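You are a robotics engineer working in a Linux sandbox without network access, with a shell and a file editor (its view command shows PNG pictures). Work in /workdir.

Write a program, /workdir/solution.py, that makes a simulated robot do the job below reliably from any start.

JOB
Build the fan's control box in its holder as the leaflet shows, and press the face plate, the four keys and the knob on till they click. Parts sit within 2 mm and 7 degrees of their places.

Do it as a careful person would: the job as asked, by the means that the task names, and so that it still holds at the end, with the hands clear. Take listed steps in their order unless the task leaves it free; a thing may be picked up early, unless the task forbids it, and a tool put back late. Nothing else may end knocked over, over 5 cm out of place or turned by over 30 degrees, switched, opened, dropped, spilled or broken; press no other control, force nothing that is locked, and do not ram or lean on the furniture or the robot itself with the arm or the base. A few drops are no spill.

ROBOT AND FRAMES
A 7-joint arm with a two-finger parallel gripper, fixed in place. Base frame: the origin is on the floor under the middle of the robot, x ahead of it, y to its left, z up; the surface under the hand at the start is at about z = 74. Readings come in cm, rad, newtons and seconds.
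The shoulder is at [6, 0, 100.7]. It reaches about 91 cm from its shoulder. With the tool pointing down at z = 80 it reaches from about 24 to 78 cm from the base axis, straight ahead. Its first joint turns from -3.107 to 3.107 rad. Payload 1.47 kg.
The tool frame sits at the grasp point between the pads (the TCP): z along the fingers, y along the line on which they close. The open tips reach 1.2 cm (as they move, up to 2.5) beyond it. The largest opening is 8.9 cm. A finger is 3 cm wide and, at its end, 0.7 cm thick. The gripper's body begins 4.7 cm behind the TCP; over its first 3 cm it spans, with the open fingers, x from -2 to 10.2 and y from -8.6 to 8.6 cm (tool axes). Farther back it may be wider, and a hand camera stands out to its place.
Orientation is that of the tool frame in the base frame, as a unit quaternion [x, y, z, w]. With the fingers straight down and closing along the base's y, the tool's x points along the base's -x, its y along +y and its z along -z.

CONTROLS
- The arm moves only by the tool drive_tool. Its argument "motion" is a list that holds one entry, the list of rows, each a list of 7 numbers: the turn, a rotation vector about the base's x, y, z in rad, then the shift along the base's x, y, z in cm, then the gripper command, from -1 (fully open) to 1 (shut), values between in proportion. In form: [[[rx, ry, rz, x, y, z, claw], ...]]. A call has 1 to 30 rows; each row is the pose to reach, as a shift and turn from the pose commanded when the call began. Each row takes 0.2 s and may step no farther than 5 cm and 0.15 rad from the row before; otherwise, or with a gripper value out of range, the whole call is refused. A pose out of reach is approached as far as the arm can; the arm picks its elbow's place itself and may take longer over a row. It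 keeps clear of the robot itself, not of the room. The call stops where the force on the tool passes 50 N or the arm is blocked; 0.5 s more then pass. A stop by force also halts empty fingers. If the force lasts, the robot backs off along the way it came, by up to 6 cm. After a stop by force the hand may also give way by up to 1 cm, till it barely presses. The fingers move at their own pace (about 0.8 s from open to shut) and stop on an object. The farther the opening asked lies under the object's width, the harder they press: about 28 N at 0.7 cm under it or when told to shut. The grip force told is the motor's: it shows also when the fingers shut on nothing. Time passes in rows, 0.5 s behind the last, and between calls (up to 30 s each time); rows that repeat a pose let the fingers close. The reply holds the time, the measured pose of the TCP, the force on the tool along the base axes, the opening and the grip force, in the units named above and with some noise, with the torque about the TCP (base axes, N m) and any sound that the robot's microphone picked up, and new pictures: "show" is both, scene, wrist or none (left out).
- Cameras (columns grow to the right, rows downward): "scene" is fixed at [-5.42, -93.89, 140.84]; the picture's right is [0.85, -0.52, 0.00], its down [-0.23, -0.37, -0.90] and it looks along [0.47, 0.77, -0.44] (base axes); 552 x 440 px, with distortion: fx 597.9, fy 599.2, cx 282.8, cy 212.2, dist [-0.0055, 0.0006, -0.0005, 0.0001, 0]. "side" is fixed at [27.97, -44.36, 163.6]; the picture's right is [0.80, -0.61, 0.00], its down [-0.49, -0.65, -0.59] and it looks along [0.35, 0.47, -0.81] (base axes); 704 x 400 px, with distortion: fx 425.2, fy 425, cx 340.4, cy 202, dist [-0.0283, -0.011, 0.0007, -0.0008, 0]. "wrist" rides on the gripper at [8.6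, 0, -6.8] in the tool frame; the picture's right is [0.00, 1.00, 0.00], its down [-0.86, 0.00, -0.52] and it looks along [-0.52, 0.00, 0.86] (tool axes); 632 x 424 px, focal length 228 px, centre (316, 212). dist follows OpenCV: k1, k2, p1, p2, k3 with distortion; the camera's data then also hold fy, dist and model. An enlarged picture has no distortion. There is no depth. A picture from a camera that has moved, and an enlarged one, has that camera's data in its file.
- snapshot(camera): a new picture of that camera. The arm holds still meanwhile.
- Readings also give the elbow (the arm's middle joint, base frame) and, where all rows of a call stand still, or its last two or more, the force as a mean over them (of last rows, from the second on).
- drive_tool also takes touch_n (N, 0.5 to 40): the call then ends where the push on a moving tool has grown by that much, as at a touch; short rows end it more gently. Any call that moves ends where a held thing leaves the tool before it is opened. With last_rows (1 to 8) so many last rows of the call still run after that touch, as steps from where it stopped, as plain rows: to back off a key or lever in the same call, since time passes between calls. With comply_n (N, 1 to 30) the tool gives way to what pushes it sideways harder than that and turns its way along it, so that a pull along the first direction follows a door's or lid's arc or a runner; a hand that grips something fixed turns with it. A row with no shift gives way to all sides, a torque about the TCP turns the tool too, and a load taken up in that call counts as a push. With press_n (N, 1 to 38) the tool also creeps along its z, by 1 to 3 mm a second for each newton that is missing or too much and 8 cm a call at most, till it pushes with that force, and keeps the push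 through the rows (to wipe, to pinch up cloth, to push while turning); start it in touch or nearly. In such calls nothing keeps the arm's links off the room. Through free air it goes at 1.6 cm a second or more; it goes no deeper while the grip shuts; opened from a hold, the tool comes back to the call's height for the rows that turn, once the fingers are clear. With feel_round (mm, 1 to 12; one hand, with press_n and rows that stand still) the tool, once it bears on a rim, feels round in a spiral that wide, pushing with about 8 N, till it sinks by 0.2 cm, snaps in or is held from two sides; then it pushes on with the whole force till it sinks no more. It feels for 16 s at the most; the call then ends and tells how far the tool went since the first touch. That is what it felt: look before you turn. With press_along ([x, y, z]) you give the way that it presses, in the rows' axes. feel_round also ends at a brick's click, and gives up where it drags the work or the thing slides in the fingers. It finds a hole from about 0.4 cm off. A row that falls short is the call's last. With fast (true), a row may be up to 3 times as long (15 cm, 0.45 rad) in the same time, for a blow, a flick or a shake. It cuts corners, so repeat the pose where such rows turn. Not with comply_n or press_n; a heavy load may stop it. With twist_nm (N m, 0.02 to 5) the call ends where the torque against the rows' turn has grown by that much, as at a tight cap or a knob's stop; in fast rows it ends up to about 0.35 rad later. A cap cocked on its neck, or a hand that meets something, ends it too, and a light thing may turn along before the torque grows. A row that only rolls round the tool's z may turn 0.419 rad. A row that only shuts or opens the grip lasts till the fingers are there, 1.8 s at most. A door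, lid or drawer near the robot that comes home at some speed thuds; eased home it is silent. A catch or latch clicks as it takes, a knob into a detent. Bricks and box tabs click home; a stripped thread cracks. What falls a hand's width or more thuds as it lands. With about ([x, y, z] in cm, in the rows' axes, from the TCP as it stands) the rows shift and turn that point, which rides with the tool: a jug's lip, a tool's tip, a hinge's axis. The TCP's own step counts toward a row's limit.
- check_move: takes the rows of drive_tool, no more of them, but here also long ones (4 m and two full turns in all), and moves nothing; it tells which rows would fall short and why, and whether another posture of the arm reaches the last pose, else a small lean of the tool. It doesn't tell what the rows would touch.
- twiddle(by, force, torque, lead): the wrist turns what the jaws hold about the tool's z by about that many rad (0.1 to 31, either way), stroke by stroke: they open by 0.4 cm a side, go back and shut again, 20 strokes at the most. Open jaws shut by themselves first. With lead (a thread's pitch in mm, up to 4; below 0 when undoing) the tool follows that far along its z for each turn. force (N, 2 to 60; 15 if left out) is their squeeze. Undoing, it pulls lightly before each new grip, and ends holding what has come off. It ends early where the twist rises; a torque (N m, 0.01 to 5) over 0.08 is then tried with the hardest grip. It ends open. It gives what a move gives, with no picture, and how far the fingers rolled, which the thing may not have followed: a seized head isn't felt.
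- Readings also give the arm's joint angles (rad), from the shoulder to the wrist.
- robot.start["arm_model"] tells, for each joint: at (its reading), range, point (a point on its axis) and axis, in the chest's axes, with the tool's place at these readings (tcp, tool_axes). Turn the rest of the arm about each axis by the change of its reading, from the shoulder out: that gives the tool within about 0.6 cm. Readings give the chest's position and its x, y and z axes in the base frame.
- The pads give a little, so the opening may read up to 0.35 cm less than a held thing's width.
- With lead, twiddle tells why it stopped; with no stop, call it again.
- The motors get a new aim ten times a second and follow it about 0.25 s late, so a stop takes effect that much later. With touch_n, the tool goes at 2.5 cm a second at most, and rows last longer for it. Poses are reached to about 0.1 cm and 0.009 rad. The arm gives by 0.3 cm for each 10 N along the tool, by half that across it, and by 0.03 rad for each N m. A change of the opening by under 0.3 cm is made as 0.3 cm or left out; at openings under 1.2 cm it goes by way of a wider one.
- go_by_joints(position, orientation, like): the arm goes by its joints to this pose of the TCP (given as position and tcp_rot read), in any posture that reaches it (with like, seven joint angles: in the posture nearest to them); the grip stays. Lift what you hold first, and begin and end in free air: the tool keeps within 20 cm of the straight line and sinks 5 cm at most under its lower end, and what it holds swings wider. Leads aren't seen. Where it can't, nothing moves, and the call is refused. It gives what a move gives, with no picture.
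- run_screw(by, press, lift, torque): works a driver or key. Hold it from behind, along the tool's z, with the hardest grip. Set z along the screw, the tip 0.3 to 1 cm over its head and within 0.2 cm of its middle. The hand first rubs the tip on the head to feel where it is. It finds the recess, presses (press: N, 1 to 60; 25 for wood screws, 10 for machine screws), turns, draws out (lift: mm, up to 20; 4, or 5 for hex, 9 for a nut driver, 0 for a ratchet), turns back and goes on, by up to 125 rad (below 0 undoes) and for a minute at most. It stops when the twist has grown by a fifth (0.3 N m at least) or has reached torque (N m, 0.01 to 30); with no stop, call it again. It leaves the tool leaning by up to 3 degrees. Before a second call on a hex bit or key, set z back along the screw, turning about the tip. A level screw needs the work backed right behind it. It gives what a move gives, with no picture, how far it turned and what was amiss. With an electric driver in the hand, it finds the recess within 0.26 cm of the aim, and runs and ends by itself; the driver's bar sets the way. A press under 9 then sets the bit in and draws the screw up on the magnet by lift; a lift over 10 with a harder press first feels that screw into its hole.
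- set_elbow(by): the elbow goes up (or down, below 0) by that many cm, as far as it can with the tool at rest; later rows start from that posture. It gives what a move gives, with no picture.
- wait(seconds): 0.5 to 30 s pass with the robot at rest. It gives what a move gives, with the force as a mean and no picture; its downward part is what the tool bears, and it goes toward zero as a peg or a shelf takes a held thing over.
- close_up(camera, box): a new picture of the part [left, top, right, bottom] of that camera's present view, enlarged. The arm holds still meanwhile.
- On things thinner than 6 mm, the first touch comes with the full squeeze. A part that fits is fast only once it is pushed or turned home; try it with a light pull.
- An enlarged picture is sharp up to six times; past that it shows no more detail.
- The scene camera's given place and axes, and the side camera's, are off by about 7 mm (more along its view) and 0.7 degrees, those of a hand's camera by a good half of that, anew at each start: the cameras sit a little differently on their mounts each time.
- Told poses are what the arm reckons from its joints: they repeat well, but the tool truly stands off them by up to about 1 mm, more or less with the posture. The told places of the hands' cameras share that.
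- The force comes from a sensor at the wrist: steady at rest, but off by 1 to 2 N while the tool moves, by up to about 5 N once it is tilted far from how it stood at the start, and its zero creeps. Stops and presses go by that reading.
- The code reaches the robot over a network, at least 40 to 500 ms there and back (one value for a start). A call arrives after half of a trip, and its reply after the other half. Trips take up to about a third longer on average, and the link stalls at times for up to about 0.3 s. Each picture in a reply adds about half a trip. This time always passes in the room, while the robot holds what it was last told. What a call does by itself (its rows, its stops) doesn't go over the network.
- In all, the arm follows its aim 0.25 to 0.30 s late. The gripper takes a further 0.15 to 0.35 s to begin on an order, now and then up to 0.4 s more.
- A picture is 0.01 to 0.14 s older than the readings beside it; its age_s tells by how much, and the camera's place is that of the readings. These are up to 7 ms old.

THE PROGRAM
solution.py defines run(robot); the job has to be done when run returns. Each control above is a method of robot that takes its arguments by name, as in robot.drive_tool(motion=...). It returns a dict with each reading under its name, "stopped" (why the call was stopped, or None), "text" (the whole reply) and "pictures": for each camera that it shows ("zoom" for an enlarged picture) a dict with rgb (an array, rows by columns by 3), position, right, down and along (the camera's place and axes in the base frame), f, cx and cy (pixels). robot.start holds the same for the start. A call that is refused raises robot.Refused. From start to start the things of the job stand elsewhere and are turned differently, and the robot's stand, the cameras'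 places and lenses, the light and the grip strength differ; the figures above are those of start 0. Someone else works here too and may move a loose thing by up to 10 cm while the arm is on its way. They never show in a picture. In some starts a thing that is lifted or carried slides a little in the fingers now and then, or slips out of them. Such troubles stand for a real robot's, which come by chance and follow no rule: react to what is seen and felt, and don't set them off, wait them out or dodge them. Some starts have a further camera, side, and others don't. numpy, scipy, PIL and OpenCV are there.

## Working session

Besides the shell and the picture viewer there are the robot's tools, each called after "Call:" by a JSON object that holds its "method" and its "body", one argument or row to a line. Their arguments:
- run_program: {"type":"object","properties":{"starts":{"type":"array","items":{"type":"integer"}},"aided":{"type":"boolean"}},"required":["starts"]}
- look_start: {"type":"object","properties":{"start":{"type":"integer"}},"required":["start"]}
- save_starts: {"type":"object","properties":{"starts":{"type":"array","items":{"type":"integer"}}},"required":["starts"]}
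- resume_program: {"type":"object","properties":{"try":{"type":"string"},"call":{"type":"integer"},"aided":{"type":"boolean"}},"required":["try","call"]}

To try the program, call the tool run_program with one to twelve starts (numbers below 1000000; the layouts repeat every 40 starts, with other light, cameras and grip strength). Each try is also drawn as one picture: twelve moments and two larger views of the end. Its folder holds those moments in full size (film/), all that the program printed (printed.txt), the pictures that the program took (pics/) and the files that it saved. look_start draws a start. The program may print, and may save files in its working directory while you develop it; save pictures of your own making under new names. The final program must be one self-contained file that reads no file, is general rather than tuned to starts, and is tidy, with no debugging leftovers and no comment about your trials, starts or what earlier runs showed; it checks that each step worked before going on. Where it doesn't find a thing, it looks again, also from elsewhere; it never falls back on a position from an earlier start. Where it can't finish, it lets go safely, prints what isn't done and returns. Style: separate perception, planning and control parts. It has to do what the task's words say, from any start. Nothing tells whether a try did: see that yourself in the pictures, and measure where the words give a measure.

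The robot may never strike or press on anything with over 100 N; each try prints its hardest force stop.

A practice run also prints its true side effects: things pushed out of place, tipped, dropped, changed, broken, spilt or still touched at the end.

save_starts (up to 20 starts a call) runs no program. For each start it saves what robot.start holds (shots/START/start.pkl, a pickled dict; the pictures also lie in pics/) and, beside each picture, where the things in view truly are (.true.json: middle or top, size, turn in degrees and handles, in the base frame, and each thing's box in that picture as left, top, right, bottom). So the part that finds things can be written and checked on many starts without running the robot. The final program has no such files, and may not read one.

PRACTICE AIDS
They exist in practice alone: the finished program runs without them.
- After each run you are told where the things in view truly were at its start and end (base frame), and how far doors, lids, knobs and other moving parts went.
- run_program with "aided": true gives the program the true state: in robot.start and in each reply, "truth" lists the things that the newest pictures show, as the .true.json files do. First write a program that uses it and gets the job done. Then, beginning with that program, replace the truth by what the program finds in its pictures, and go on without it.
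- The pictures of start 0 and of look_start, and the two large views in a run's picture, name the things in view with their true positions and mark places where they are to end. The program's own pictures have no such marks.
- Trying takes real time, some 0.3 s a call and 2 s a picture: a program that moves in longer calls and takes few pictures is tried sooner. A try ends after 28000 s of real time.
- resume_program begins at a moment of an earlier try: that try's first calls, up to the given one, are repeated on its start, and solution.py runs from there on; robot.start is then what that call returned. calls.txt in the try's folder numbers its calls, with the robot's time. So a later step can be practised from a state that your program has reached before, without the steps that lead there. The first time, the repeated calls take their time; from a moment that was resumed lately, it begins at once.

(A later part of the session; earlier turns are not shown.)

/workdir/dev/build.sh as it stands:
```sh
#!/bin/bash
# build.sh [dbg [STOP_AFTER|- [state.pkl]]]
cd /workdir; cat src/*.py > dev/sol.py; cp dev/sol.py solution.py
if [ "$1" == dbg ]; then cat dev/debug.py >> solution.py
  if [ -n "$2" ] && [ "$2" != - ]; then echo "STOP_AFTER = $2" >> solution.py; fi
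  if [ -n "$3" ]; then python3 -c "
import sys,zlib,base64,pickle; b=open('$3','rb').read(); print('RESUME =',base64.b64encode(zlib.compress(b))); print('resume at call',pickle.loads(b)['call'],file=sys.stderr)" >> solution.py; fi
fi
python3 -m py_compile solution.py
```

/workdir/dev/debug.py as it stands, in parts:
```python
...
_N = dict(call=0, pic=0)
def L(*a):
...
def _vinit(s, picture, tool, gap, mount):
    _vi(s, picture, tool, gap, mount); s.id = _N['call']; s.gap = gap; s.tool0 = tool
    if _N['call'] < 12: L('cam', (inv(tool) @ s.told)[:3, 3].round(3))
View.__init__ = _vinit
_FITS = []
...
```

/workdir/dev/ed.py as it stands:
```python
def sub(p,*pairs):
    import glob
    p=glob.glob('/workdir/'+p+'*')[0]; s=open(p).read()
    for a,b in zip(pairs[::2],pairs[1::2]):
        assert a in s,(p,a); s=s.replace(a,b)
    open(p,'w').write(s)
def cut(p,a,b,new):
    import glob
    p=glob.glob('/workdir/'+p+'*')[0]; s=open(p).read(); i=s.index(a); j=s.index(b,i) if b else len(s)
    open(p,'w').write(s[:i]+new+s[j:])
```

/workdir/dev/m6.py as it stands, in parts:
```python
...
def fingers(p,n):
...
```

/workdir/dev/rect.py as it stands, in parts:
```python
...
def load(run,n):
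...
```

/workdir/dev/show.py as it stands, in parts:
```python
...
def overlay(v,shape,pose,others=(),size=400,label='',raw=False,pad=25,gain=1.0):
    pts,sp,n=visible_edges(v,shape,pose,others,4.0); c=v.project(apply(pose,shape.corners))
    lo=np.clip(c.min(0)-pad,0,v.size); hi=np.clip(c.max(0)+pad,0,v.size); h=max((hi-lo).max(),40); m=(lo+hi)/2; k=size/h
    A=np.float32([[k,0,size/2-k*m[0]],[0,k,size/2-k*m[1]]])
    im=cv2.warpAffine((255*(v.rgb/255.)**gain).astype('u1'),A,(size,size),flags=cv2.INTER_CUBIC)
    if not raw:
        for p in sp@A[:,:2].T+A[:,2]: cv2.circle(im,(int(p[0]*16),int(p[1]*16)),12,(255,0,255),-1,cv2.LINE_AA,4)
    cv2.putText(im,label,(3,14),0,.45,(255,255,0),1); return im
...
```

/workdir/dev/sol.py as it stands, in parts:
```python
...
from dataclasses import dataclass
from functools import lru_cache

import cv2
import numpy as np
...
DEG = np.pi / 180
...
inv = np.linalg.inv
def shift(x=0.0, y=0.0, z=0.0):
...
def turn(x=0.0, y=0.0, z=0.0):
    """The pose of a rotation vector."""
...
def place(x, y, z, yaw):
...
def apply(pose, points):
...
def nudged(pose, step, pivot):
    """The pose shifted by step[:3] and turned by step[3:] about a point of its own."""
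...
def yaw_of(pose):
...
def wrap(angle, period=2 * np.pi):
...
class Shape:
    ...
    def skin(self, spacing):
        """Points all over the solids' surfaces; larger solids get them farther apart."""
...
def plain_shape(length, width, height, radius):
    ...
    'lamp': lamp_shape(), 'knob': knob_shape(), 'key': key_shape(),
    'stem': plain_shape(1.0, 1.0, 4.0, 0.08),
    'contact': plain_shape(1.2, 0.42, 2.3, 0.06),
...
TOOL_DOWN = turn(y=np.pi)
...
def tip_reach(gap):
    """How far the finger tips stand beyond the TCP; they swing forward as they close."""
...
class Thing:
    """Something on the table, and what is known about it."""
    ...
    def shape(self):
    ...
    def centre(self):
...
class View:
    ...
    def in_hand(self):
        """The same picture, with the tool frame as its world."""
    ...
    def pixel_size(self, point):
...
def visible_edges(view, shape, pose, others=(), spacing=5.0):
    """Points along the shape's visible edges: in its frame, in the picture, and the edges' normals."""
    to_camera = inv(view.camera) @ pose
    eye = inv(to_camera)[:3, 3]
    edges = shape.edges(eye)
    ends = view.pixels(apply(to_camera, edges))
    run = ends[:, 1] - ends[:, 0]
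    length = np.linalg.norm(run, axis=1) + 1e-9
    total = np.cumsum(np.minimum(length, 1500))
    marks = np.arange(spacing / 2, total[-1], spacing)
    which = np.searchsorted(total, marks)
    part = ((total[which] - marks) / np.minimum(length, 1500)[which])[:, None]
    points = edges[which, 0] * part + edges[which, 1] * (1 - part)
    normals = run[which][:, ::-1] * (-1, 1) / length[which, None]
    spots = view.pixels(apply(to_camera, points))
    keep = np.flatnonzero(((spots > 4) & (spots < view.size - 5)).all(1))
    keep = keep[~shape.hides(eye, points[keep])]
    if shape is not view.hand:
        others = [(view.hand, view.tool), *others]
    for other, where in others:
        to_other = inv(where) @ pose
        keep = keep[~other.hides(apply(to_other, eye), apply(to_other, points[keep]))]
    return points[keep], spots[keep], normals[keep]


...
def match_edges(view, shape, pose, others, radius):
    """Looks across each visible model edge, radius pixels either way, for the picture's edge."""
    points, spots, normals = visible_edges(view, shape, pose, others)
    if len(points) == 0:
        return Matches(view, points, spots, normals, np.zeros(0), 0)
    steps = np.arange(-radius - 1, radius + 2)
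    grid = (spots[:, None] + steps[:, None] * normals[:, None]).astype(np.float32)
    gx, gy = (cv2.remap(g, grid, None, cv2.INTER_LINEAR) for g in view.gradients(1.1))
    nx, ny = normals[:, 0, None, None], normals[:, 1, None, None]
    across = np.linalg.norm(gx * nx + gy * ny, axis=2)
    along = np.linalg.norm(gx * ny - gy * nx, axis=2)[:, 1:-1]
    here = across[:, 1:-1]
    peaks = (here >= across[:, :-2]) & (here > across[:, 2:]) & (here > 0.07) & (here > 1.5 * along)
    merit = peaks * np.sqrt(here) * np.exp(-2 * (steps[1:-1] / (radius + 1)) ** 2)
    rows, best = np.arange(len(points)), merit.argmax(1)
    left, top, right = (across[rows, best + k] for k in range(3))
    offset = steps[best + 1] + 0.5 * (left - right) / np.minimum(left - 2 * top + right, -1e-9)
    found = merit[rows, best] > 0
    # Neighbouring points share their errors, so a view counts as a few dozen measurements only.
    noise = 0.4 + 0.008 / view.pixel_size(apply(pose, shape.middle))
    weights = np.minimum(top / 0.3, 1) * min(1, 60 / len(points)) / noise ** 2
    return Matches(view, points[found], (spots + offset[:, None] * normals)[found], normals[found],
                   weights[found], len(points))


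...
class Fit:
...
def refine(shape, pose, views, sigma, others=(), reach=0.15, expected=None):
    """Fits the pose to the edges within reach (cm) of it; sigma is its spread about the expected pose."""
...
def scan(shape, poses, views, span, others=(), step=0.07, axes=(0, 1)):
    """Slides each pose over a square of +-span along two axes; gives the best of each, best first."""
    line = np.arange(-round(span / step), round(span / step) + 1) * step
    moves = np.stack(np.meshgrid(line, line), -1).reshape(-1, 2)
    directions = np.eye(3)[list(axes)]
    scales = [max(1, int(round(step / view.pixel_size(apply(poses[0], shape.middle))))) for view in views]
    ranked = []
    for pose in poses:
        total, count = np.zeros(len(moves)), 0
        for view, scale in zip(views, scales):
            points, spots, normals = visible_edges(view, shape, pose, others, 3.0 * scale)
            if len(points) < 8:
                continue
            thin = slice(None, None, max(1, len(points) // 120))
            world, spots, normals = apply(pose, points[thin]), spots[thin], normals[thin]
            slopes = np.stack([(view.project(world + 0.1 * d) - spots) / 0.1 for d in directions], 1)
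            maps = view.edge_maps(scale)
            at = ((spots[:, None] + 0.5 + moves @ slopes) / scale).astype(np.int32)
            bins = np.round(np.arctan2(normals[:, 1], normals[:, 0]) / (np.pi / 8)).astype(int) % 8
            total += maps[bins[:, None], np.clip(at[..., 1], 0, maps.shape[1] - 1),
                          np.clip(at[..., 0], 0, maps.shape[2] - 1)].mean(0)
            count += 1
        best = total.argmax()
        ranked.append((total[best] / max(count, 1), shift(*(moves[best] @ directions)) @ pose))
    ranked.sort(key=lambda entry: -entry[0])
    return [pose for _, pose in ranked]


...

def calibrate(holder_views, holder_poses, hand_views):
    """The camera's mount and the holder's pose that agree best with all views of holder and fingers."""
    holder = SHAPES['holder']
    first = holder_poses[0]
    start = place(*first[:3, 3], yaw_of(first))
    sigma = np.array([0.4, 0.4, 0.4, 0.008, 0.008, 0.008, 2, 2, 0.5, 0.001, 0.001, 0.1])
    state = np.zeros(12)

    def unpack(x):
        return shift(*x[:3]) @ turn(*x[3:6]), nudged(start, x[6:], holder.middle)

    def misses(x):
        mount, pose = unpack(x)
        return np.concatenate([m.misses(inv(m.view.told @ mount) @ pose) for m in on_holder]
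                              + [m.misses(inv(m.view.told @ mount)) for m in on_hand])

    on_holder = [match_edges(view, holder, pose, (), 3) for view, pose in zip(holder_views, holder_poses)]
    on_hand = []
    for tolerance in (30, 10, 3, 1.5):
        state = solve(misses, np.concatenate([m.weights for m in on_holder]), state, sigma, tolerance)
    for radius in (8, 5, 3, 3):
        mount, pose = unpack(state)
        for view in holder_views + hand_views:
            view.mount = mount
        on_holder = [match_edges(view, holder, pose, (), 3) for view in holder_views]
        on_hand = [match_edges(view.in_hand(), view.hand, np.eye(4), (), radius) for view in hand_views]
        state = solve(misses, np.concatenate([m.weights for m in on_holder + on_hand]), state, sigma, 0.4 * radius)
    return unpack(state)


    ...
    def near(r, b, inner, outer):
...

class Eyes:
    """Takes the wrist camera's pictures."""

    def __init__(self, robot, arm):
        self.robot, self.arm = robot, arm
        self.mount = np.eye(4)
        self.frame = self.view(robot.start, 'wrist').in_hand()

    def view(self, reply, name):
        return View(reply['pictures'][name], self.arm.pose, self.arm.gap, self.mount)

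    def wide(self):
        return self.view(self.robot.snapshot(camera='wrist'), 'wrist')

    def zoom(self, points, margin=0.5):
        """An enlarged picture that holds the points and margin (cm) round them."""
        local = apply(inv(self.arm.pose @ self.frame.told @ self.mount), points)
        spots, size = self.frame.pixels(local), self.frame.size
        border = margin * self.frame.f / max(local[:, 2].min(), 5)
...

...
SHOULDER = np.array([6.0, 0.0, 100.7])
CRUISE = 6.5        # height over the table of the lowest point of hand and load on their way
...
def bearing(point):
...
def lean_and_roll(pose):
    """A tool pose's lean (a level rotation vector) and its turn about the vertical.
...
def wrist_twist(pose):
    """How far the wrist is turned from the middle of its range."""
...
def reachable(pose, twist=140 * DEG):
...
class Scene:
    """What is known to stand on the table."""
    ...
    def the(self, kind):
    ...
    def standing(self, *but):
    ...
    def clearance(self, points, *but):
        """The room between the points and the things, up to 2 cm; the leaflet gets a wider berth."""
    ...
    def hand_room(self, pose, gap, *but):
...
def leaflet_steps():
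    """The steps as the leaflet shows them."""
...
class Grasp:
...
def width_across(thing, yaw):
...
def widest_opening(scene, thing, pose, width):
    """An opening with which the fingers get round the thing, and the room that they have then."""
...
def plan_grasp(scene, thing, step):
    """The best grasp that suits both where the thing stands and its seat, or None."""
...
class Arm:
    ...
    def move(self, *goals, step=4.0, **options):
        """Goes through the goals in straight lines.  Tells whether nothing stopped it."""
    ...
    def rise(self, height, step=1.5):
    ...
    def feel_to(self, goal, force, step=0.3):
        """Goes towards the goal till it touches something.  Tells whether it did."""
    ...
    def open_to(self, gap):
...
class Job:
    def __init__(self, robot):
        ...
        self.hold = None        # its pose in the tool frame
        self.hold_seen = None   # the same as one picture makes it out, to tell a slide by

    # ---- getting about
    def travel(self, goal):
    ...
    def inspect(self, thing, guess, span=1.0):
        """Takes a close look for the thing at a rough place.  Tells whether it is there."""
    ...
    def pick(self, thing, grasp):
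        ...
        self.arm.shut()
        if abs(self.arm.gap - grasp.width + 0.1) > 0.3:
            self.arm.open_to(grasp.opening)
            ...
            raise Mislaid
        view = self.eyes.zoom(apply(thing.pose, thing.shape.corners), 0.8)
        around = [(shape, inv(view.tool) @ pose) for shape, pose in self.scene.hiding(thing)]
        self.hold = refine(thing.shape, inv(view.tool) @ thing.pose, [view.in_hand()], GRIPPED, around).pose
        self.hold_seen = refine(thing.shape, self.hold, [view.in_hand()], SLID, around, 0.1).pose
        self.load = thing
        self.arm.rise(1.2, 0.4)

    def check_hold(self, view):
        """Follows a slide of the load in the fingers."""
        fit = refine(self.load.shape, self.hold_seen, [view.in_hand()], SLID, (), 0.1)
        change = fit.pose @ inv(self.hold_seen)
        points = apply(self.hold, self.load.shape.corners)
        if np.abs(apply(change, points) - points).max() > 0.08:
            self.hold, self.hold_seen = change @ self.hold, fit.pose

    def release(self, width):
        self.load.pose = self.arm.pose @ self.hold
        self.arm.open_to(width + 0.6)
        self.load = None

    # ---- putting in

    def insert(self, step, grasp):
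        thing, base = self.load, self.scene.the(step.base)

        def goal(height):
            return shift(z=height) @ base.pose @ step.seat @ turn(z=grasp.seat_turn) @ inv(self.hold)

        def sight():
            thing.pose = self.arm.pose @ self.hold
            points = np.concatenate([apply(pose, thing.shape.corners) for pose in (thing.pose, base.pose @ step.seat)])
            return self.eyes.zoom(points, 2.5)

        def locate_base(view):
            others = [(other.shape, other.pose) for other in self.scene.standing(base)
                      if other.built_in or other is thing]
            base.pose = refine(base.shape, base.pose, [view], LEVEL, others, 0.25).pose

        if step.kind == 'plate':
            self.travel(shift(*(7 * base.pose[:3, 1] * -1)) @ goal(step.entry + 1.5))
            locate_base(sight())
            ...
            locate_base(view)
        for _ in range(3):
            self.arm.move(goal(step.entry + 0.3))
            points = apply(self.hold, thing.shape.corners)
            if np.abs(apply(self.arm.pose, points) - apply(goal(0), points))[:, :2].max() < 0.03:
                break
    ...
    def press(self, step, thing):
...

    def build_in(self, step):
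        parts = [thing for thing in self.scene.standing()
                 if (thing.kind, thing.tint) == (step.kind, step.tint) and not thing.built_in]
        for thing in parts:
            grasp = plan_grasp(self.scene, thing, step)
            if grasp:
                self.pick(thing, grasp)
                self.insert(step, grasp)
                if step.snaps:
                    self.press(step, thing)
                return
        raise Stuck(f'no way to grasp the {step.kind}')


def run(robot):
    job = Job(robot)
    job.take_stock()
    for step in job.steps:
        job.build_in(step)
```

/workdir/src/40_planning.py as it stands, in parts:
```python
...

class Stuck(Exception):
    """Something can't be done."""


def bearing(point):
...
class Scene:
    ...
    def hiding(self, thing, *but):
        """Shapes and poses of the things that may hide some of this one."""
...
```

```bash
cd /workdir; grep -E "cam|mount|False" runs/015_start0/log.txt; sed -n '/STATE 0/,$p' runs/015_start0/log.txt | grep -vE "check_hold $|look_over [a-z]* \(|release|drive 1 " | cut -c1-150 | head -90
```

```text
[0] cam [ 8.62  0.   -6.76]
[4] cam [ 8.653 -0.034 -6.71 ]
[6] cam [ 8.685 -0.009 -6.737]
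[8] cam [ 8.665  0.001 -6.74 ]
[10] cam [ 8.649  0.034 -6.757]
[34] mount [ 0.074 -0.082 -0.149] [-0.0049 -0.0031  0.0004] table 73.9758738760374
[50]  = inspect False
[52]  = inspect False
[54]  = inspect False
[54]  = find False
[72] STATE 0 call 72 cpu 19 t 139.2
[72] build_in cream case x0.0
[72] pick case grasp(0.000,0.000,3.046|0.00) w5.8 o7.2
[75]   fit#144 look_over case v[75] (51.931,29.644,73.981|-86.22) s0.80/0.80
[77]    drive 11 {'touch_n': 5} [52.01, 29.62, 78.01]  F [-0.4, 0.2, -0.1] gap 7.18 
[78]   fit#145 pinpoint case v[75, 78] (51.902,29.648,73.957|-86.02 t-0.2,0.3) s0.77/0.78
[78]   fit#146 pinpoint case v[75, 78] (51.907,29.651,73.957|-86.03 t-0.1,0.0) s0.77/0.77
[79]    drive 3  [51.88, 29.66, 78.04] [0.683, 0.73, -0.002, 0.004] F [-0.6, 0.0, -0.2] gap 7.18 
[80]    drive 6 {'touch_n': 3} [51.91, 29.69, 77.0]  F [-0.3, 0.3, -0.2] gap 7.18 
[82]   fit#147 pick case v[82] (0.092,-0.001,-3.059|-0.30 t-0.1,-0.1) s0.80/0.80
[82]   fit#148 pick case v[82] (0.091,-0.001,-3.052|-0.31 t-0.2,-0.1) s0.80/0.80
[83] insert cream case x0.0 grasp(0.000,0.000,3.046|0.00) w5.8 o7.2
[85]    drive 11 {'touch_n': 5} [61.06, 8.07, 79.43]  F [-0.7, 0.2, -0.8] gap 5.81 
[86]   fit#149 check_hold case v[86] (0.045,0.020,-3.034|-0.31 t-0.1,-0.1) s0.77/0.77
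[86]   fit#150 locate_base holder v[86] (61.054,7.995,73.972|-90.14 t0.1,0.0) s0.93/0.92
[87]    drive 3  [61.05, 8.08, 79.13] [0.705, 0.709, 0.001, 0.0] F [-0.7, -0.1, -0.9] gap 5.81 
[88]    drive 11 {'touch_n': 6} [61.07, 8.09, 78.02]  F [-1.0, 0.3, 1.0] gap 5.81 stopped in row 11: the force on the tool changed by as much 
[90] STATE 1 call 90 cpu 20 t 173.8
[90] build_in black stem x0.6
[90] pick stem grasp(0.000,0.000,4.791|90.00) w1.0 o2.4
[93]   fit#151 look_over stem v[93] (70.177,-28.114,73.895|33.75 t-0.0,0.1) s1.00/1.00
[95]    drive 6 {'touch_n': 5} [70.17, -28.12, 81.02]  F [-1.0, 0.6, -0.2] gap 2.43 
[96]   fit#152 pinpoint stem v[93, 96] (70.168,-28.063,73.941|33.81 t0.6,0.2) s0.99/0.99
[96]   fit#153 pinpoint stem v[93, 96] (70.184,-28.099,73.946|33.98 t0.1,-0.0) s0.99/0.99
[97]    drive 3  [70.17, -28.14, 81.03] [0.882, -0.471, 0.0, -0.003] F [-0.7, 0.4, -0.3] gap 2.43 
[98]    drive 10 {'touch_n': 3} [70.22, -28.06, 78.69]  F [-0.5, 0.5, -0.1] gap 2.43 
[100]   fit#154 pick stem v[100] (0.061,-0.001,-4.757|-90.80 t-0.4,-0.2) s0.92/0.91
[100]   fit#155 pick stem v[100] (0.182,-0.001,-4.937|-90.78 t-0.2,1.4) s0.94/0.94
[101] insert black stem x0.6 grasp(0.000,0.000,4.791|90.00) w1.0 o2.4
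[103]    drive 9 {'touch_n': 5} [61.06, 7.38, 81.87]  F [-0.4, 0.4, -0.1] gap 0.99 
[104]   fit#156 check_hold stem v[104] (0.409,0.021,-5.334|-90.73 t-0.1,6.6) s0.93/0.92
[104]   fit#157 locate_base case v[104] (61.093,8.011,74.950|-90.01 t-0.1,0.1) s0.85/0.84
[105]    drive 3  [61.05, 8.21, 81.94] [0.702, 0.711, -0.029, 0.037] F [-0.3, 0.4, -0.2] gap 0.99 
[106]    drive 3  [61.04, 8.17, 81.94] [0.702, 0.711, -0.031, 0.031] F [-0.4, 0.6, -0.1] gap 0.99 
[107]    drive 14 {'touch_n': 6} [61.05, 8.16, 81.35]  F [-0.7, 0.3, 0.3] gap 0.99 stopped in row 8: the force on the tool changed by as much a
[109] STATE 2 call 109 cpu 21 t 209.6
[109] build_in black stem x-1.8
[109] pick stem grasp(0.000,0.000,4.791|90.00) w1.0 o2.4
[112]   fit#158 look_over stem v[112] (68.972,-12.259,73.914|36.40) s0.82/0.76
[114]    drive 6 {'touch_n': 5} [68.91, -12.23, 80.93]  F [-0.5, 0.2, 0.1] gap 2.39 
[115]   fit#159 pinpoint stem v[112, 115] (68.905,-12.262,73.930|36.72 t0.8,-0.1) s0.88/0.94
[115]   fit#160 pinpoint stem v[112, 115] (68.903,-12.299,73.938|37.80 t0.1,0.0) s0.96/0.97
[116]    drive 3  [68.84, -12.35, 80.95] [0.898, -0.441, 0.0, -0.001] F [-0.5, 0.3, -0.3] gap 2.39 
[117]    drive 10 {'touch_n': 3} [68.96, -12.34, 78.77]  F [-0.4, 0.3, 0.2] gap 2.39 
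[119]   fit#161 pick stem v[119] (0.174,-0.015,-4.856|-91.07 t-0.9,-0.3) s0.99/0.99
[119]   fit#162 pick stem v[119] (0.340,-0.029,-5.091|-91.05 t-0.9,1.7) s0.99/0.99
[120] insert black stem x-1.8 grasp(0.000,0.000,4.791|90.00) w1.0 o2.4
[122]    drive 3  [60.98, 10.0, 85.26] [0.699, 0.715, 0.006, 0.004] F [-0.4, 0.5, -0.1] gap 0.99 
[123]    drive 9 {'touch_n': 5} [61.03, 10.0, 82.07]  F [-0.5, 0.5, 0.0] gap 0.99 
[124]   fit#163 check_hold stem v[124] (0.561,-0.020,-5.401|-90.95 t-0.7,5.5) s0.89/0.89
[124]   fit#164 locate_base case v[124] (61.104,7.994,74.970|-90.14 t-0.1,0.1) s0.88/0.87
[125]    drive 3  [61.04, 10.47, 81.97] [0.699, 0.714, -0.015, 0.024] F [-0.4, 0.7, -0.1] gap 0.99 
[126]    drive 3  [61.09, 10.52, 81.97] [0.702, 0.711, -0.02, 0.025] F [-0.9, 0.4, 0.0] gap 0.99 
[127]    drive 3  [61.02, 10.53, 81.97] [0.702, 0.711, -0.019, 0.029] F [-0.6, 0.2, -0.5] gap 0.99 
[128]    drive 14 {'touch_n': 6} [61.04, 10.57, 81.35]  F [-0.4, 0.2, 0.2] gap 0.99 stopped in row 9: the force on the tool changed by as much a
[130] STATE 3 call 130 cpu 22 t 247.8
[130] build_in black stem x-4.2
[130]  ! build_in Stuck no way to grasp the stem
[130] Traceback (most recent call last):
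  File "solution.py", line 1546, in run
    _run(_Proxy(robot))
    ~~~~^^^^^^^^^^^^^^^
  File "solution.py", line 1452, in run
    job.build_in(step)
    ~~~~~~~~~~~~^^^^^^
  File "solution.py", line 1517, in g
    r = f(s, *a, **k)
  File "solution.py", line 1445, in build_in
    raise Stuck(f'no way to grasp the {step.kind}')
<run_path>.Stuck: no way to grasp the stem
```

```bash
cd /workdir; python3 dev/show.py 015 c=4 s=330 p=40 154 156 156r 157 161 163 163r 160:0
```

```text
(no output)
```

View /workdir/v/m.png

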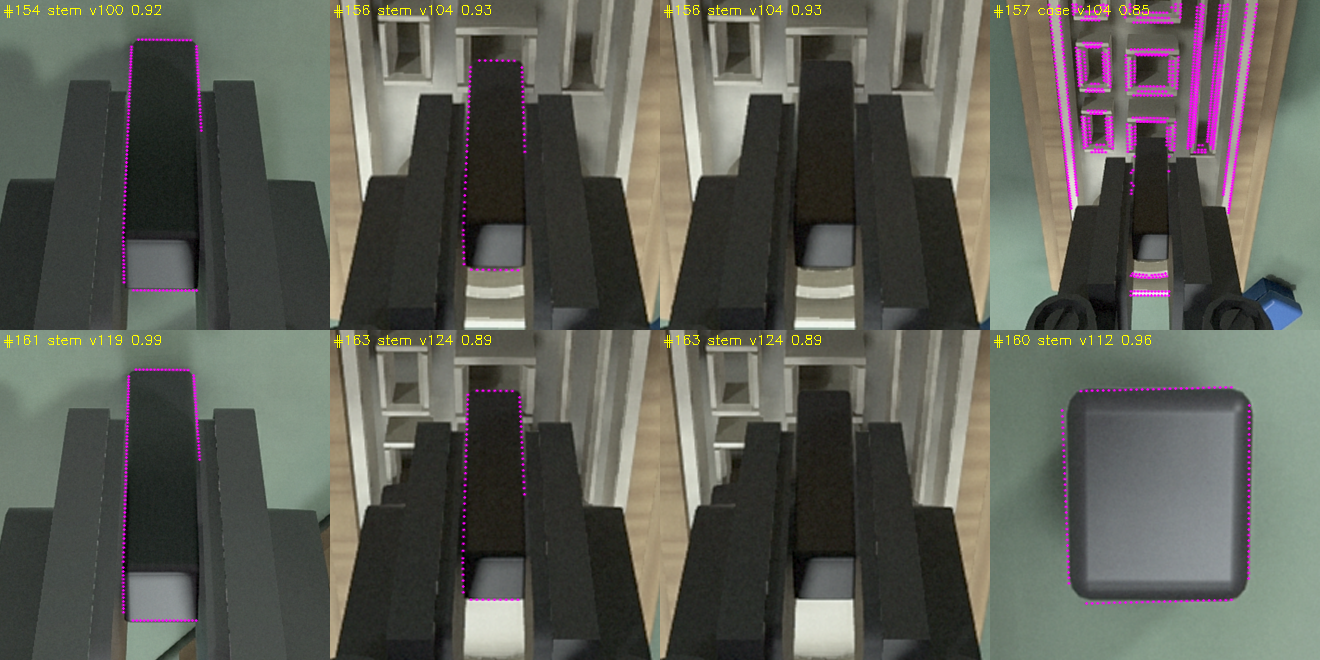

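```bash
cd /workdir/dev; python3 - <<'E'
from ed import *
sub('src/20',
"""    return points[keep], spots[keep], normals[keep]
""","""    return points[keep], spots[keep], normals[keep], which[keep]
""",
'''"""Points along the shape's visible edges: in its frame, in the picture, and the edges' normals."""''',
'''"""Points along the shape's visible edges: in its frame, in the picture, their edges' normals and numbers."""''',
"points, spots, normals = visible_edges(view, shape, pose, others)","points, spots, normals, edges = visible_edges(view, shape, pose, others)",
"points, spots, normals = visible_edges(view, shape, pose, others, 3.0","points, spots, normals, _ = visible_edges(view, shape, pose, others, 3.0",
"""    # Neighbouring points share their errors, so a view counts as a few dozen measurements only.
    noise = 0.4 + 0.008 / view.pixel_size(apply(pose, shape.middle))
    weights = np.minimum(top / 0.3, 1) * min(1, 60 / len(points)) / noise ** 2
""","""    # The points of an edge share their errors, so each edge counts as about one measurement.
    noise = 0.4 + 0.012 / view.pixel_size(apply(pose, shape.middle))
    weights = np.minimum(top / 0.3, 1) * min(1.5 * len(set(edges)), 30) / len(points) / noise ** 2
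""")
cut('src/20',"FLAT = ","def calibrate",'''# How far a pose may be off what is expected: shifts along x, y, z, then turns about them.
FLAT = np.array([1, 1, 0.03, 0.002, 0.002, 0.3])            # it rests squarely at a known height
LEVEL = np.array([1, 1, 0.08, 0.003, 0.003, 0.3])           # the same, but the height is less sure
FREE = np.array([1, 1, 0.3, 0.1, 0.1, 0.3])                 # it may lean on something
GRIPPED = np.array([0.04, 0.04, 0.04, 0.003, 0.005, 0.005])  # in the tool frame: just grasped
SLID = np.array([0.15, 0.03, 0.15, 0.003, 0.04, 0.005])      # in the tool frame: it may have slid


''')
sub('src/10',"plain_shape(1.0, 1.0, 4.0, 0.08)","plain_shape(0.98, 0.98, 4.0, 0.1)")
s=open('/workdir/src/40_planning.py').read()
s+='''

def plan_any_grasp(scene, thing):
    """The best grasp that will do to move the thing, with the hand leaning if need be, or None."""
    length, _, height = thing.shape.size
    square = np.arange(4) * np.pi / 2
    options = []
    for yaw in np.arange(24) * 15 * DEG if length < 5 else square[::2]:
        width = width_across(thing, yaw)
        askew = np.abs(wrap(yaw, np.pi / 2)) if thing.symmetry else 0.0
        for lean in np.array([0, 15, 25, 35, 45]) * DEG:
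            for station in [0.0] if length < 5 else np.array([0, -0.15, 0.15, -0.3, 0.3, -0.42, 0.42]) * length:
                for low, back in product({min(0.1 * height, 0.2), max(height - 2.4, 0.04), max(height - 1.3, 0.04)},
                                         (1.6, 1.0, 0.4, 2.6)):
                    covered = height - low - 0.1 - (back if length < 5 else 0.1) * np.tan(lean)
                    if covered < min(0.6, 0.5 * height):
                        continue
                    corner = shift(station, 0, low) @ turn(z=yaw) @ shift(x=back) @ TOOL_DOWN @ turn(y=lean)
                    merit = min(covered, 1.2) - 1.5 * lean - 2.5 * askew - 0.1 * abs(station) - 0.2 * abs(back - 1.3)
                    options.append((merit, corner @ shift(1.6, 0, -tip_reach(width)), width))
    options = [(merit - 0.1 * wrist_twist(thing.pose @ tool), tool, width) for merit, tool, width in options
               if reachable(thing.pose @ tool) and reachable(shift(z=CRUISE) @ thing.pose @ tool)]
    options.sort(key=lambda option: -option[0])
    for least in (0.3, 0.1):
        for _, tool, width in options:
            opening, room = widest_opening(scene, thing, thing.pose @ tool, width)
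            if room > least:
                return Grasp(tool, width, opening)
    return None


def plan_set_down(scene, thing, hold, near, gap):
    """Upright poses on free table, well within reach and nearest to a point first, for a thing held so."""
    spots = [SHOULDER[:2] + radius * np.array([np.cos(angle), np.sin(angle)])
             for radius in range(36, 66, 3) for angle in np.arange(-36, 50, 4) * DEG]
    outline = thing.shape.skin(1.0)
    for spot in sorted(spots, key=lambda spot: np.linalg.norm(spot - near[:2])):
        poses = [place(*spot, scene.table_z, yaw) for yaw in np.arange(12) * 30 * DEG]
        for pose in sorted(poses, key=lambda pose: wrist_twist(pose @ inv(hold)))[:3]:
            around = np.concatenate([apply(pose, outline + (x, y, 0)) for x in (-2, 2) for y in (-2, 2)])
            if (reachable(pose @ inv(hold)) and scene.clearance(around, thing) > 1.0
                    and scene.hand_room(shift(z=0.1) @ pose @ inv(hold), gap, thing) > 1.0):
                yield pose
                break
'''
open('/workdir/src/40_planning.py','w').write(s)
sub('src/10',"from functools import lru_cache\n","from functools import lru_cache\nfrom itertools import product\n")
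E
./build.sh; cat > tplan.py <<'E'
from sol import *
import glob,json,sys,time
def truth(s):
    n={}
    for f in glob.glob(f'../shots/{s}/pics/*.true.json'):
        for t in json.load(open(f))['things']: n[(t['name'],tuple(t['centre']))]=t
    return list(n.values())
def scene_of(s):
    sc=Scene(74); T=truth(s)
    for t in T:
        n=t['name']; k=next(k for k in ('stem','case','lamp','bar','rail','contact','timer','plate','key') if k in n)
        tint={'stem':'black','case':'cream','lamp':'orange','bar':'steel','rail':'yellow','contact':'orange','timer':'metal','plate':'grey'}.get(k) or n.split()[0]
        z=t['foot_top_z'][0]; sc.things.append(Thing(k,tint,place(*t['centre'][:2],74 if z<74.2 else z,t['yaw']*DEG),True))
    r=sc.the('rail').pose[:2,3]; h=r-(2.5,-30.3)
    for k,d,yaw in (('holder',(0,0),-90),('contact rack',(2.5,-25.5),-90),('spare rack',(-4,-25),-90),('block',(11.5,-8.7),-90),('leaflet',(23,1.5),-90)):
        sc.things.append(Thing(k,'wood',place(*(h+d),74,yaw*DEG),True))
    return sc
if __name__=='__main__':
  for s in map(int,sys.argv[1:]):
    sc=scene_of(s); out=[]; t0=time.time()
    for st in leaflet_steps():
        ps=[t for t in sc.standing() if (t.kind,t.tint)==(st.kind,st.tint) and not t.built_in]
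        if not ps: continue
        gs=[(t,plan_grasp(sc,t,st)) for t in ps]; t,g=next((x for x in gs if x[1]),gs[0])
        if not g:
            g=plan_any_grasp(sc,t); r=np.hypot(*(t.pose[:2,3]-SHOULDER[:2]))
            if g:
                sp=next(plan_set_down(sc,t,inv(g.tool),t.centre,g.opening),None)
                out.append(f'{t.name} r{r:.0f} lean{np.linalg.norm(lean_and_roll(g.tool)[0])/DEG:.0f} w{g.width:.1f}'+('' if sp is not None else ' NOSPOT'))
            else: out.append(f'**{t.name} r{r:.0f} at {t.pose[:2,3]} rel.yaw {wrap(yaw_of(t.pose)-bearing(t.centre),np.pi)/DEG:.0f} NONE**')
        t.pose=sc.the(st.base).pose@st.seat; t.built_in=True
    print(s,'; '.join(out),f'{time.time()-t0:.0f}s')
E
python3 tplan.py $(seq 0 19)
```

```text
0 stem r73 lean15 w1.0; stem r64 lean0 w1.0; plate r73 lean15 w5.8 2s
1  1s
2  1s
3 white key r70 lean25 w2.0 2s
4 stem r72 lean15 w1.0; lamp r75 lean15 w0.9; yellow key r73 lean15 w2.0; white key r50 lean0 w2.0 3s
5 bar r63 lean0 w2.0; lamp r77 lean15 w0.9; **plate r74 at [69.4 38.1] rel.yaw 84 NONE** 3s
6 stem r81 lean25 w1.0; stem r79 lean25 w1.0; timer r80 lean25 w4.4; red key r74 lean15 w2.0 1s
7 stem r85 lean45 w1.0; white key r65 lean0 w2.0 2s
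8 stem r74 lean15 w1.0; plate r72 lean15 w5.8; yellow key r43 lean0 w2.0 2s
9 stem r74 lean15 w1.0; bar r58 lean0 w2.0; timer r72 lean0 w4.4; white key r63 lean0 w2.6; red key r69 lean25 w2.6 6s
10 timer r72 lean15 w4.4; white key r74 lean15 w2.6; red key r55 lean0 w3.0 8s
11 stem r73 lean15 w1.0; plate r74 lean15 w5.8; red key r71 lean0 w2.6 2s
12 timer r71 lean0 w4.4; plate r81 lean25 w5.8 1s
13 stem r71 lean0 w1.0; **plate r74 at [70.9 35.9] rel.yaw 78 NONE** 1s
14 stem r85 lean35 w1.0; stem r75 lean15 w1.0; yellow key r80 lean25 w2.0 2s
15 timer r79 lean15 w4.4; yellow key r50 lean0 w2.0; white key r73 lean15 w2.0 2s
16 stem r74 lean15 w1.0; plate r74 lean15 w5.8; red key r70 lean0 w2.0 2s
17  1s
18 stem r78 lean15 w1.0; stem r73 lean15 w1.0; timer r74 lean15 w4.4 2s
19 plate r76 lean35 w5.8 1s
```

```bash
cd /workdir/dev; python3 - <<'E'
from ed import *
s=open('/workdir/src/40_planning.py').read()
s+='''

def plan_rake(scene, thing):
    """For a long part out of reach: tool poses that set the fingers behind it and draw it nearer, or None."""
    outward = thing.pose[:3, 1] * np.sign(thing.pose[:3, 1] @ (thing.centre - SHOULDER))
    behind = np.r_[thing.centre[:2], scene.table_z + 0.15] + outward * (thing.shape.size[1] / 2 + 0.5)
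    outline = apply(thing.pose, thing.shape.skin(1.0))
    free = [way for way in np.arange(1, 9) if scene.clearance(outline - way * outward, thing) < 0.5]
    way = min(free, default=9) - 1
    for lean in np.array([15, 25, 35, 45]) * DEG:
        corner = shift(*(behind + outward * thing.shape.size[2] * np.tan(lean)))
        pose = (corner @ turn(z=np.arctan2(outward[1], outward[0]) + np.pi) @ TOOL_DOWN @ turn(y=lean)
                @ shift(1.6, 0, -tip_reach(RAKE_GAP)))
        if way >= 2 and reachable(pose) and scene.hand_room(pose, RAKE_GAP, thing) > 0.2:
            return pose, shift(*(-(way + 0.5) * outward)) @ pose
    return None
'''
s=s.replace("    free = [way for way in np.arange(1, 9) if scene.clearance(outline - way * outward, thing) < 0.5]\n    way = min(free, default=9) - 1\n",
"    way = next((way for way in range(8) if scene.clearance(outline - (way + 1) * outward, thing) < 0.5), 8)\n")
s=s.replace("\n\n\nclass Stuck","\nRAKE_GAP = 4.4\n\n\nclass Stuck")
open('/workdir/src/40_planning.py','w').write(s)
cut('src/60',"        view = self.eyes.zoom(apply(thing.pose, thing.shape.corners), 0.8)\n        around","    def release(",'''        view = self.eyes.zoom(apply(thing.pose, thing.shape.corners), 0.8)
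        around = [(shape, inv(view.tool) @ pose) for shape, pose in self.scene.hiding(thing)]
        expected = squared_up(thing, inv(view.tool) @ thing.pose, inv(grasp.tool))
        self.hold = refine(thing.shape, expected, [view.in_hand()], GRIPPED, around).pose
        self.load = thing
        self.arm.rise(1.2, 0.4)

    def check_hold(self, view):
        """Follows a slide of the load in the fingers."""
        fit = refine(self.load.shape, self.hold, [view.in_hand()], SLID, (), 0.1)

    def set_down(self, grasp):
        """Stands the load on a free part of the table."""
        thing = self.load
        spot = next(plan_set_down(self.scene, thing, self.hold, self.arm.pose[:3, 3], grasp.opening), None)
        if spot is None:
            raise Stuck(f'there is no room to put the {thing.name} down')
        self.travel(shift(z=0.7) @ spot @ inv(self.hold))
        self.arm.feel_to(shift(z=-0.5) @ spot @ inv(self.hold), 2, 0.1)
        self.release(self.arm.gap + 0.6)
        self.arm.rise(thing.shape.size[2] + 1)
        self.inspect(thing, spot)

    def bring_near(self, thing):
        """Moves a part that can't be grasped rightly where it stands to where it can."""
        grasp = plan_any_grasp(self.scene, thing)
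        if grasp:
            self.pick(thing, grasp)
            self.set_down(grasp)
            return
        stroke = plan_rake(self.scene, thing) if thing.shape.size[0] > 5 else None
        if stroke is None:
            raise Stuck(f'the {thing.name} is out of reach')
        self.arm.open_to(RAKE_GAP)
        self.travel(stroke[0])
        self.arm.feel_to(stroke[1], 8, 0.4)
        guess = shift(*(self.arm.pose[:3, 3] - stroke[0][:3, 3])) @ thing.pose
        self.arm.move(shift(*(0.1 * (stroke[0] - stroke[1])[:3, 3])) @ self.arm.pose)
        self.arm.rise(3)
        self.inspect(thing, guess, 1.8)

''')
sub('src/60',"        self.hold_seen = None   # the same as one picture makes it out, to tell a slide by\n","",
"""        for _ in range(3):
            self.arm.move(goal(step.entry + 0.3))""","""        for _ in range(2):
            self.arm.move(goal(step.entry + 0.3))""",".max() < 0.03:",".max() < 0.07:",
"        if abs(self.arm.gap - grasp.width + 0.1) > 0.3:","        if not min(thing.shape.size[:2]) - 0.25 < self.arm.gap < grasp.width + 0.3:")
cut('src/60',"    def build_in(","def run(",'''    def build_in(self, step):
        for _ in range(4):
            parts = [thing for thing in self.scene.standing()
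                     if (thing.kind, thing.tint) == (step.kind, step.tint) and not thing.built_in]
            thing, grasp = next(((thing, grasp) for thing in parts if (grasp := plan_grasp(self.scene, thing, step))),
                                (parts[0], None))
            if grasp is None:
                self.bring_near(thing)
                continue
            self.pick(thing, grasp)
            self.insert(step, grasp)
            if step.snaps:
                self.press(step, thing)
            return
        raise Stuck(f'no way to grasp the {step.kind}')


''')
sub('src/35',"class Eyes:",'''def squared_up(thing, found, planned):
    """A grasped thing's pose in the tool frame, given that the fingers centre it and turn it flush."""
    middle = thing.shape.middle
    x, _, z = apply(found, middle) - apply(planned, middle)
    up = found[:3, 2], planned[:3, 2]
    pitch = wrap(np.arctan2(up[0][0], up[0][2]) - np.arctan2(up[1][0], up[1][2]))
    return nudged(planned, np.array([x, 0, z, 0, pitch, 0]), middle)


class Eyes:''')
sub('dev/show',"pts,sp,n=visible","pts,sp,n,_=visible")
sub('dev/debug',"    if _N['call'] < 12: L('cam', (inv(tool) @ s.told)[:3, 3].round(3))\n","")
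E
./build.sh dbg; cat > log.sh <<'E'
#!/bin/bash
# log.sh RUN fromState toState : condensed log
sed -n "/STATE $2 /,/STATE ${3:-99} /p" /workdir/runs/$1*/log.txt | grep -vE "check_hold $|look_over [a-z ]* \(|release|drive [13] |STATE|touch_n': 5.*[0-9] $|\] insert" | sed -e 's/ stopped in row.*as much.*/ TOUCH/' -e "s/{'touch_n': \([0-9.]*\)}/T\1/" -e 's/  */ /g' | cut -c1-150
E
chmod +x log.sh
```

```text
(no output)
```

Call:
{"method": "run_program", "body": {
  "starts": [0]
}}

```text
start 0: the program ran to its end; ended at 547 s after 298 calls; force stops 0; side effects: none; picture: runs/016_start0/film.png
truly, at the start (base frame, cm): cream switch case middle [51.8, 29.6, 74.8], turned -86.0 degrees; black key stem middle [78.7, -6.0, 76.0], turned -19.0 degrees; black key stem middle [68.9, -12.3, 76.0], turned -54.0 degrees; black key stem middle [65.6, -24.5, 76.0], turned 41.0 degrees; black key stem middle [70.2, -28.1, 76.0], turned 124.0 degrees; orange pilot lamp middle [51.6, 4.9, 75.7], turned 81.0 degrees; steel latch bar middle [72.5, -0.7, 75.1], turned -89.0 degrees; copper speed contact middle [63.5, -9.0, 75.5], turned -90.0 degrees; copper speed contact middle [63.5, -12.0, 75.5], turned -90.0 degrees; copper speed contact middle [63.5, -15.0, 75.5], turned -90.0 degrees; brass contact rail middle [63.5, -22.3, 75.5], turned -90.0 degrees; clockwork timer middle [43.8, 1.9, 76.1], turned 119.0 degrees; grey face plate middle [69.2, 36.8, 74.8], turned -83.0 degrees; red push key middle [63.6, -32.7, 74.7], turned -129.0 degrees; white push key middle [62.6, 22.6, 74.7], turned -154.0 degrees; yellow push key middle [52.8, -30.1, 74.7], turned -52.0 degrees
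truly, at the end (base frame, cm): cream switch case middle [60.9, 7.9, 75.8], turned -90.0 degrees; black key stem middle [60.9, 12.2, 77.4], turned 89.0 degrees; black key stem middle [60.9, 9.8, 77.4], turned 90.0 degrees; black key stem middle [61.0, 14.5, 77.4], turned 179.0 degrees; black key stem middle [60.9, 7.3, 77.4], turned -90.0 degrees; orange pilot lamp middle [51.6, 4.9, 75.7], turned 81.0 degrees; steel latch bar middle [60.8, 11.0, 76.8], turned 90.0 degrees; copper speed contact middle [59.1, 7.3, 76.5], turned -90.0 degrees; copper speed contact middle [59.1, 9.7, 76.5], turned -90.0 degrees; copper speed contact middle [59.1, 12.2, 76.5], turned -90.0 degrees; brass contact rail middle [62.7, 10.9, 76.5], turned 90.0 degrees; clockwork timer middle [43.8, 1.9, 76.1], turned 119.0 degrees; grey face plate middle [69.2, 36.8, 74.8], turned -83.0 degrees; red push key middle [63.6, -32.7, 74.7], turned -129.0 degrees; white push key middle [62.6, 22.6, 74.7], turned -154.0 degrees; yellow push key middle [52.8, -30.1, 74.7], turned -52.0 degrees
^^^^^^
  File "solution.py", line 1551, in run
    job.build_in(step)
    ~~~~~~~~~~~~^^^^^^
  File "solution.py", line 1615, in g
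    r = f(s, *a, **k)
  File "solution.py", line 1539, in build_in
    self.pick(thing, grasp)
    ~~~~~~~~~^^^^^^^^^^^^^^
  File "solution.py", line 1615, in g
    r = f(s, *a, **k)
  File "solution.py", line 1427, in pick
    self.look_over(thing, thing.pose @ grasp.tool)
    ~~~~~~~~~~~~~~^^^^^^^^^^^^^^^^^^^^^^^^^^^^^^^^
  File "solution.py", line 1615, in g
    r = f(s, *a, **k)
  File "solution.py", line 1422, in look_over
    raise Mislaid
<run_path>.Mislaid
```

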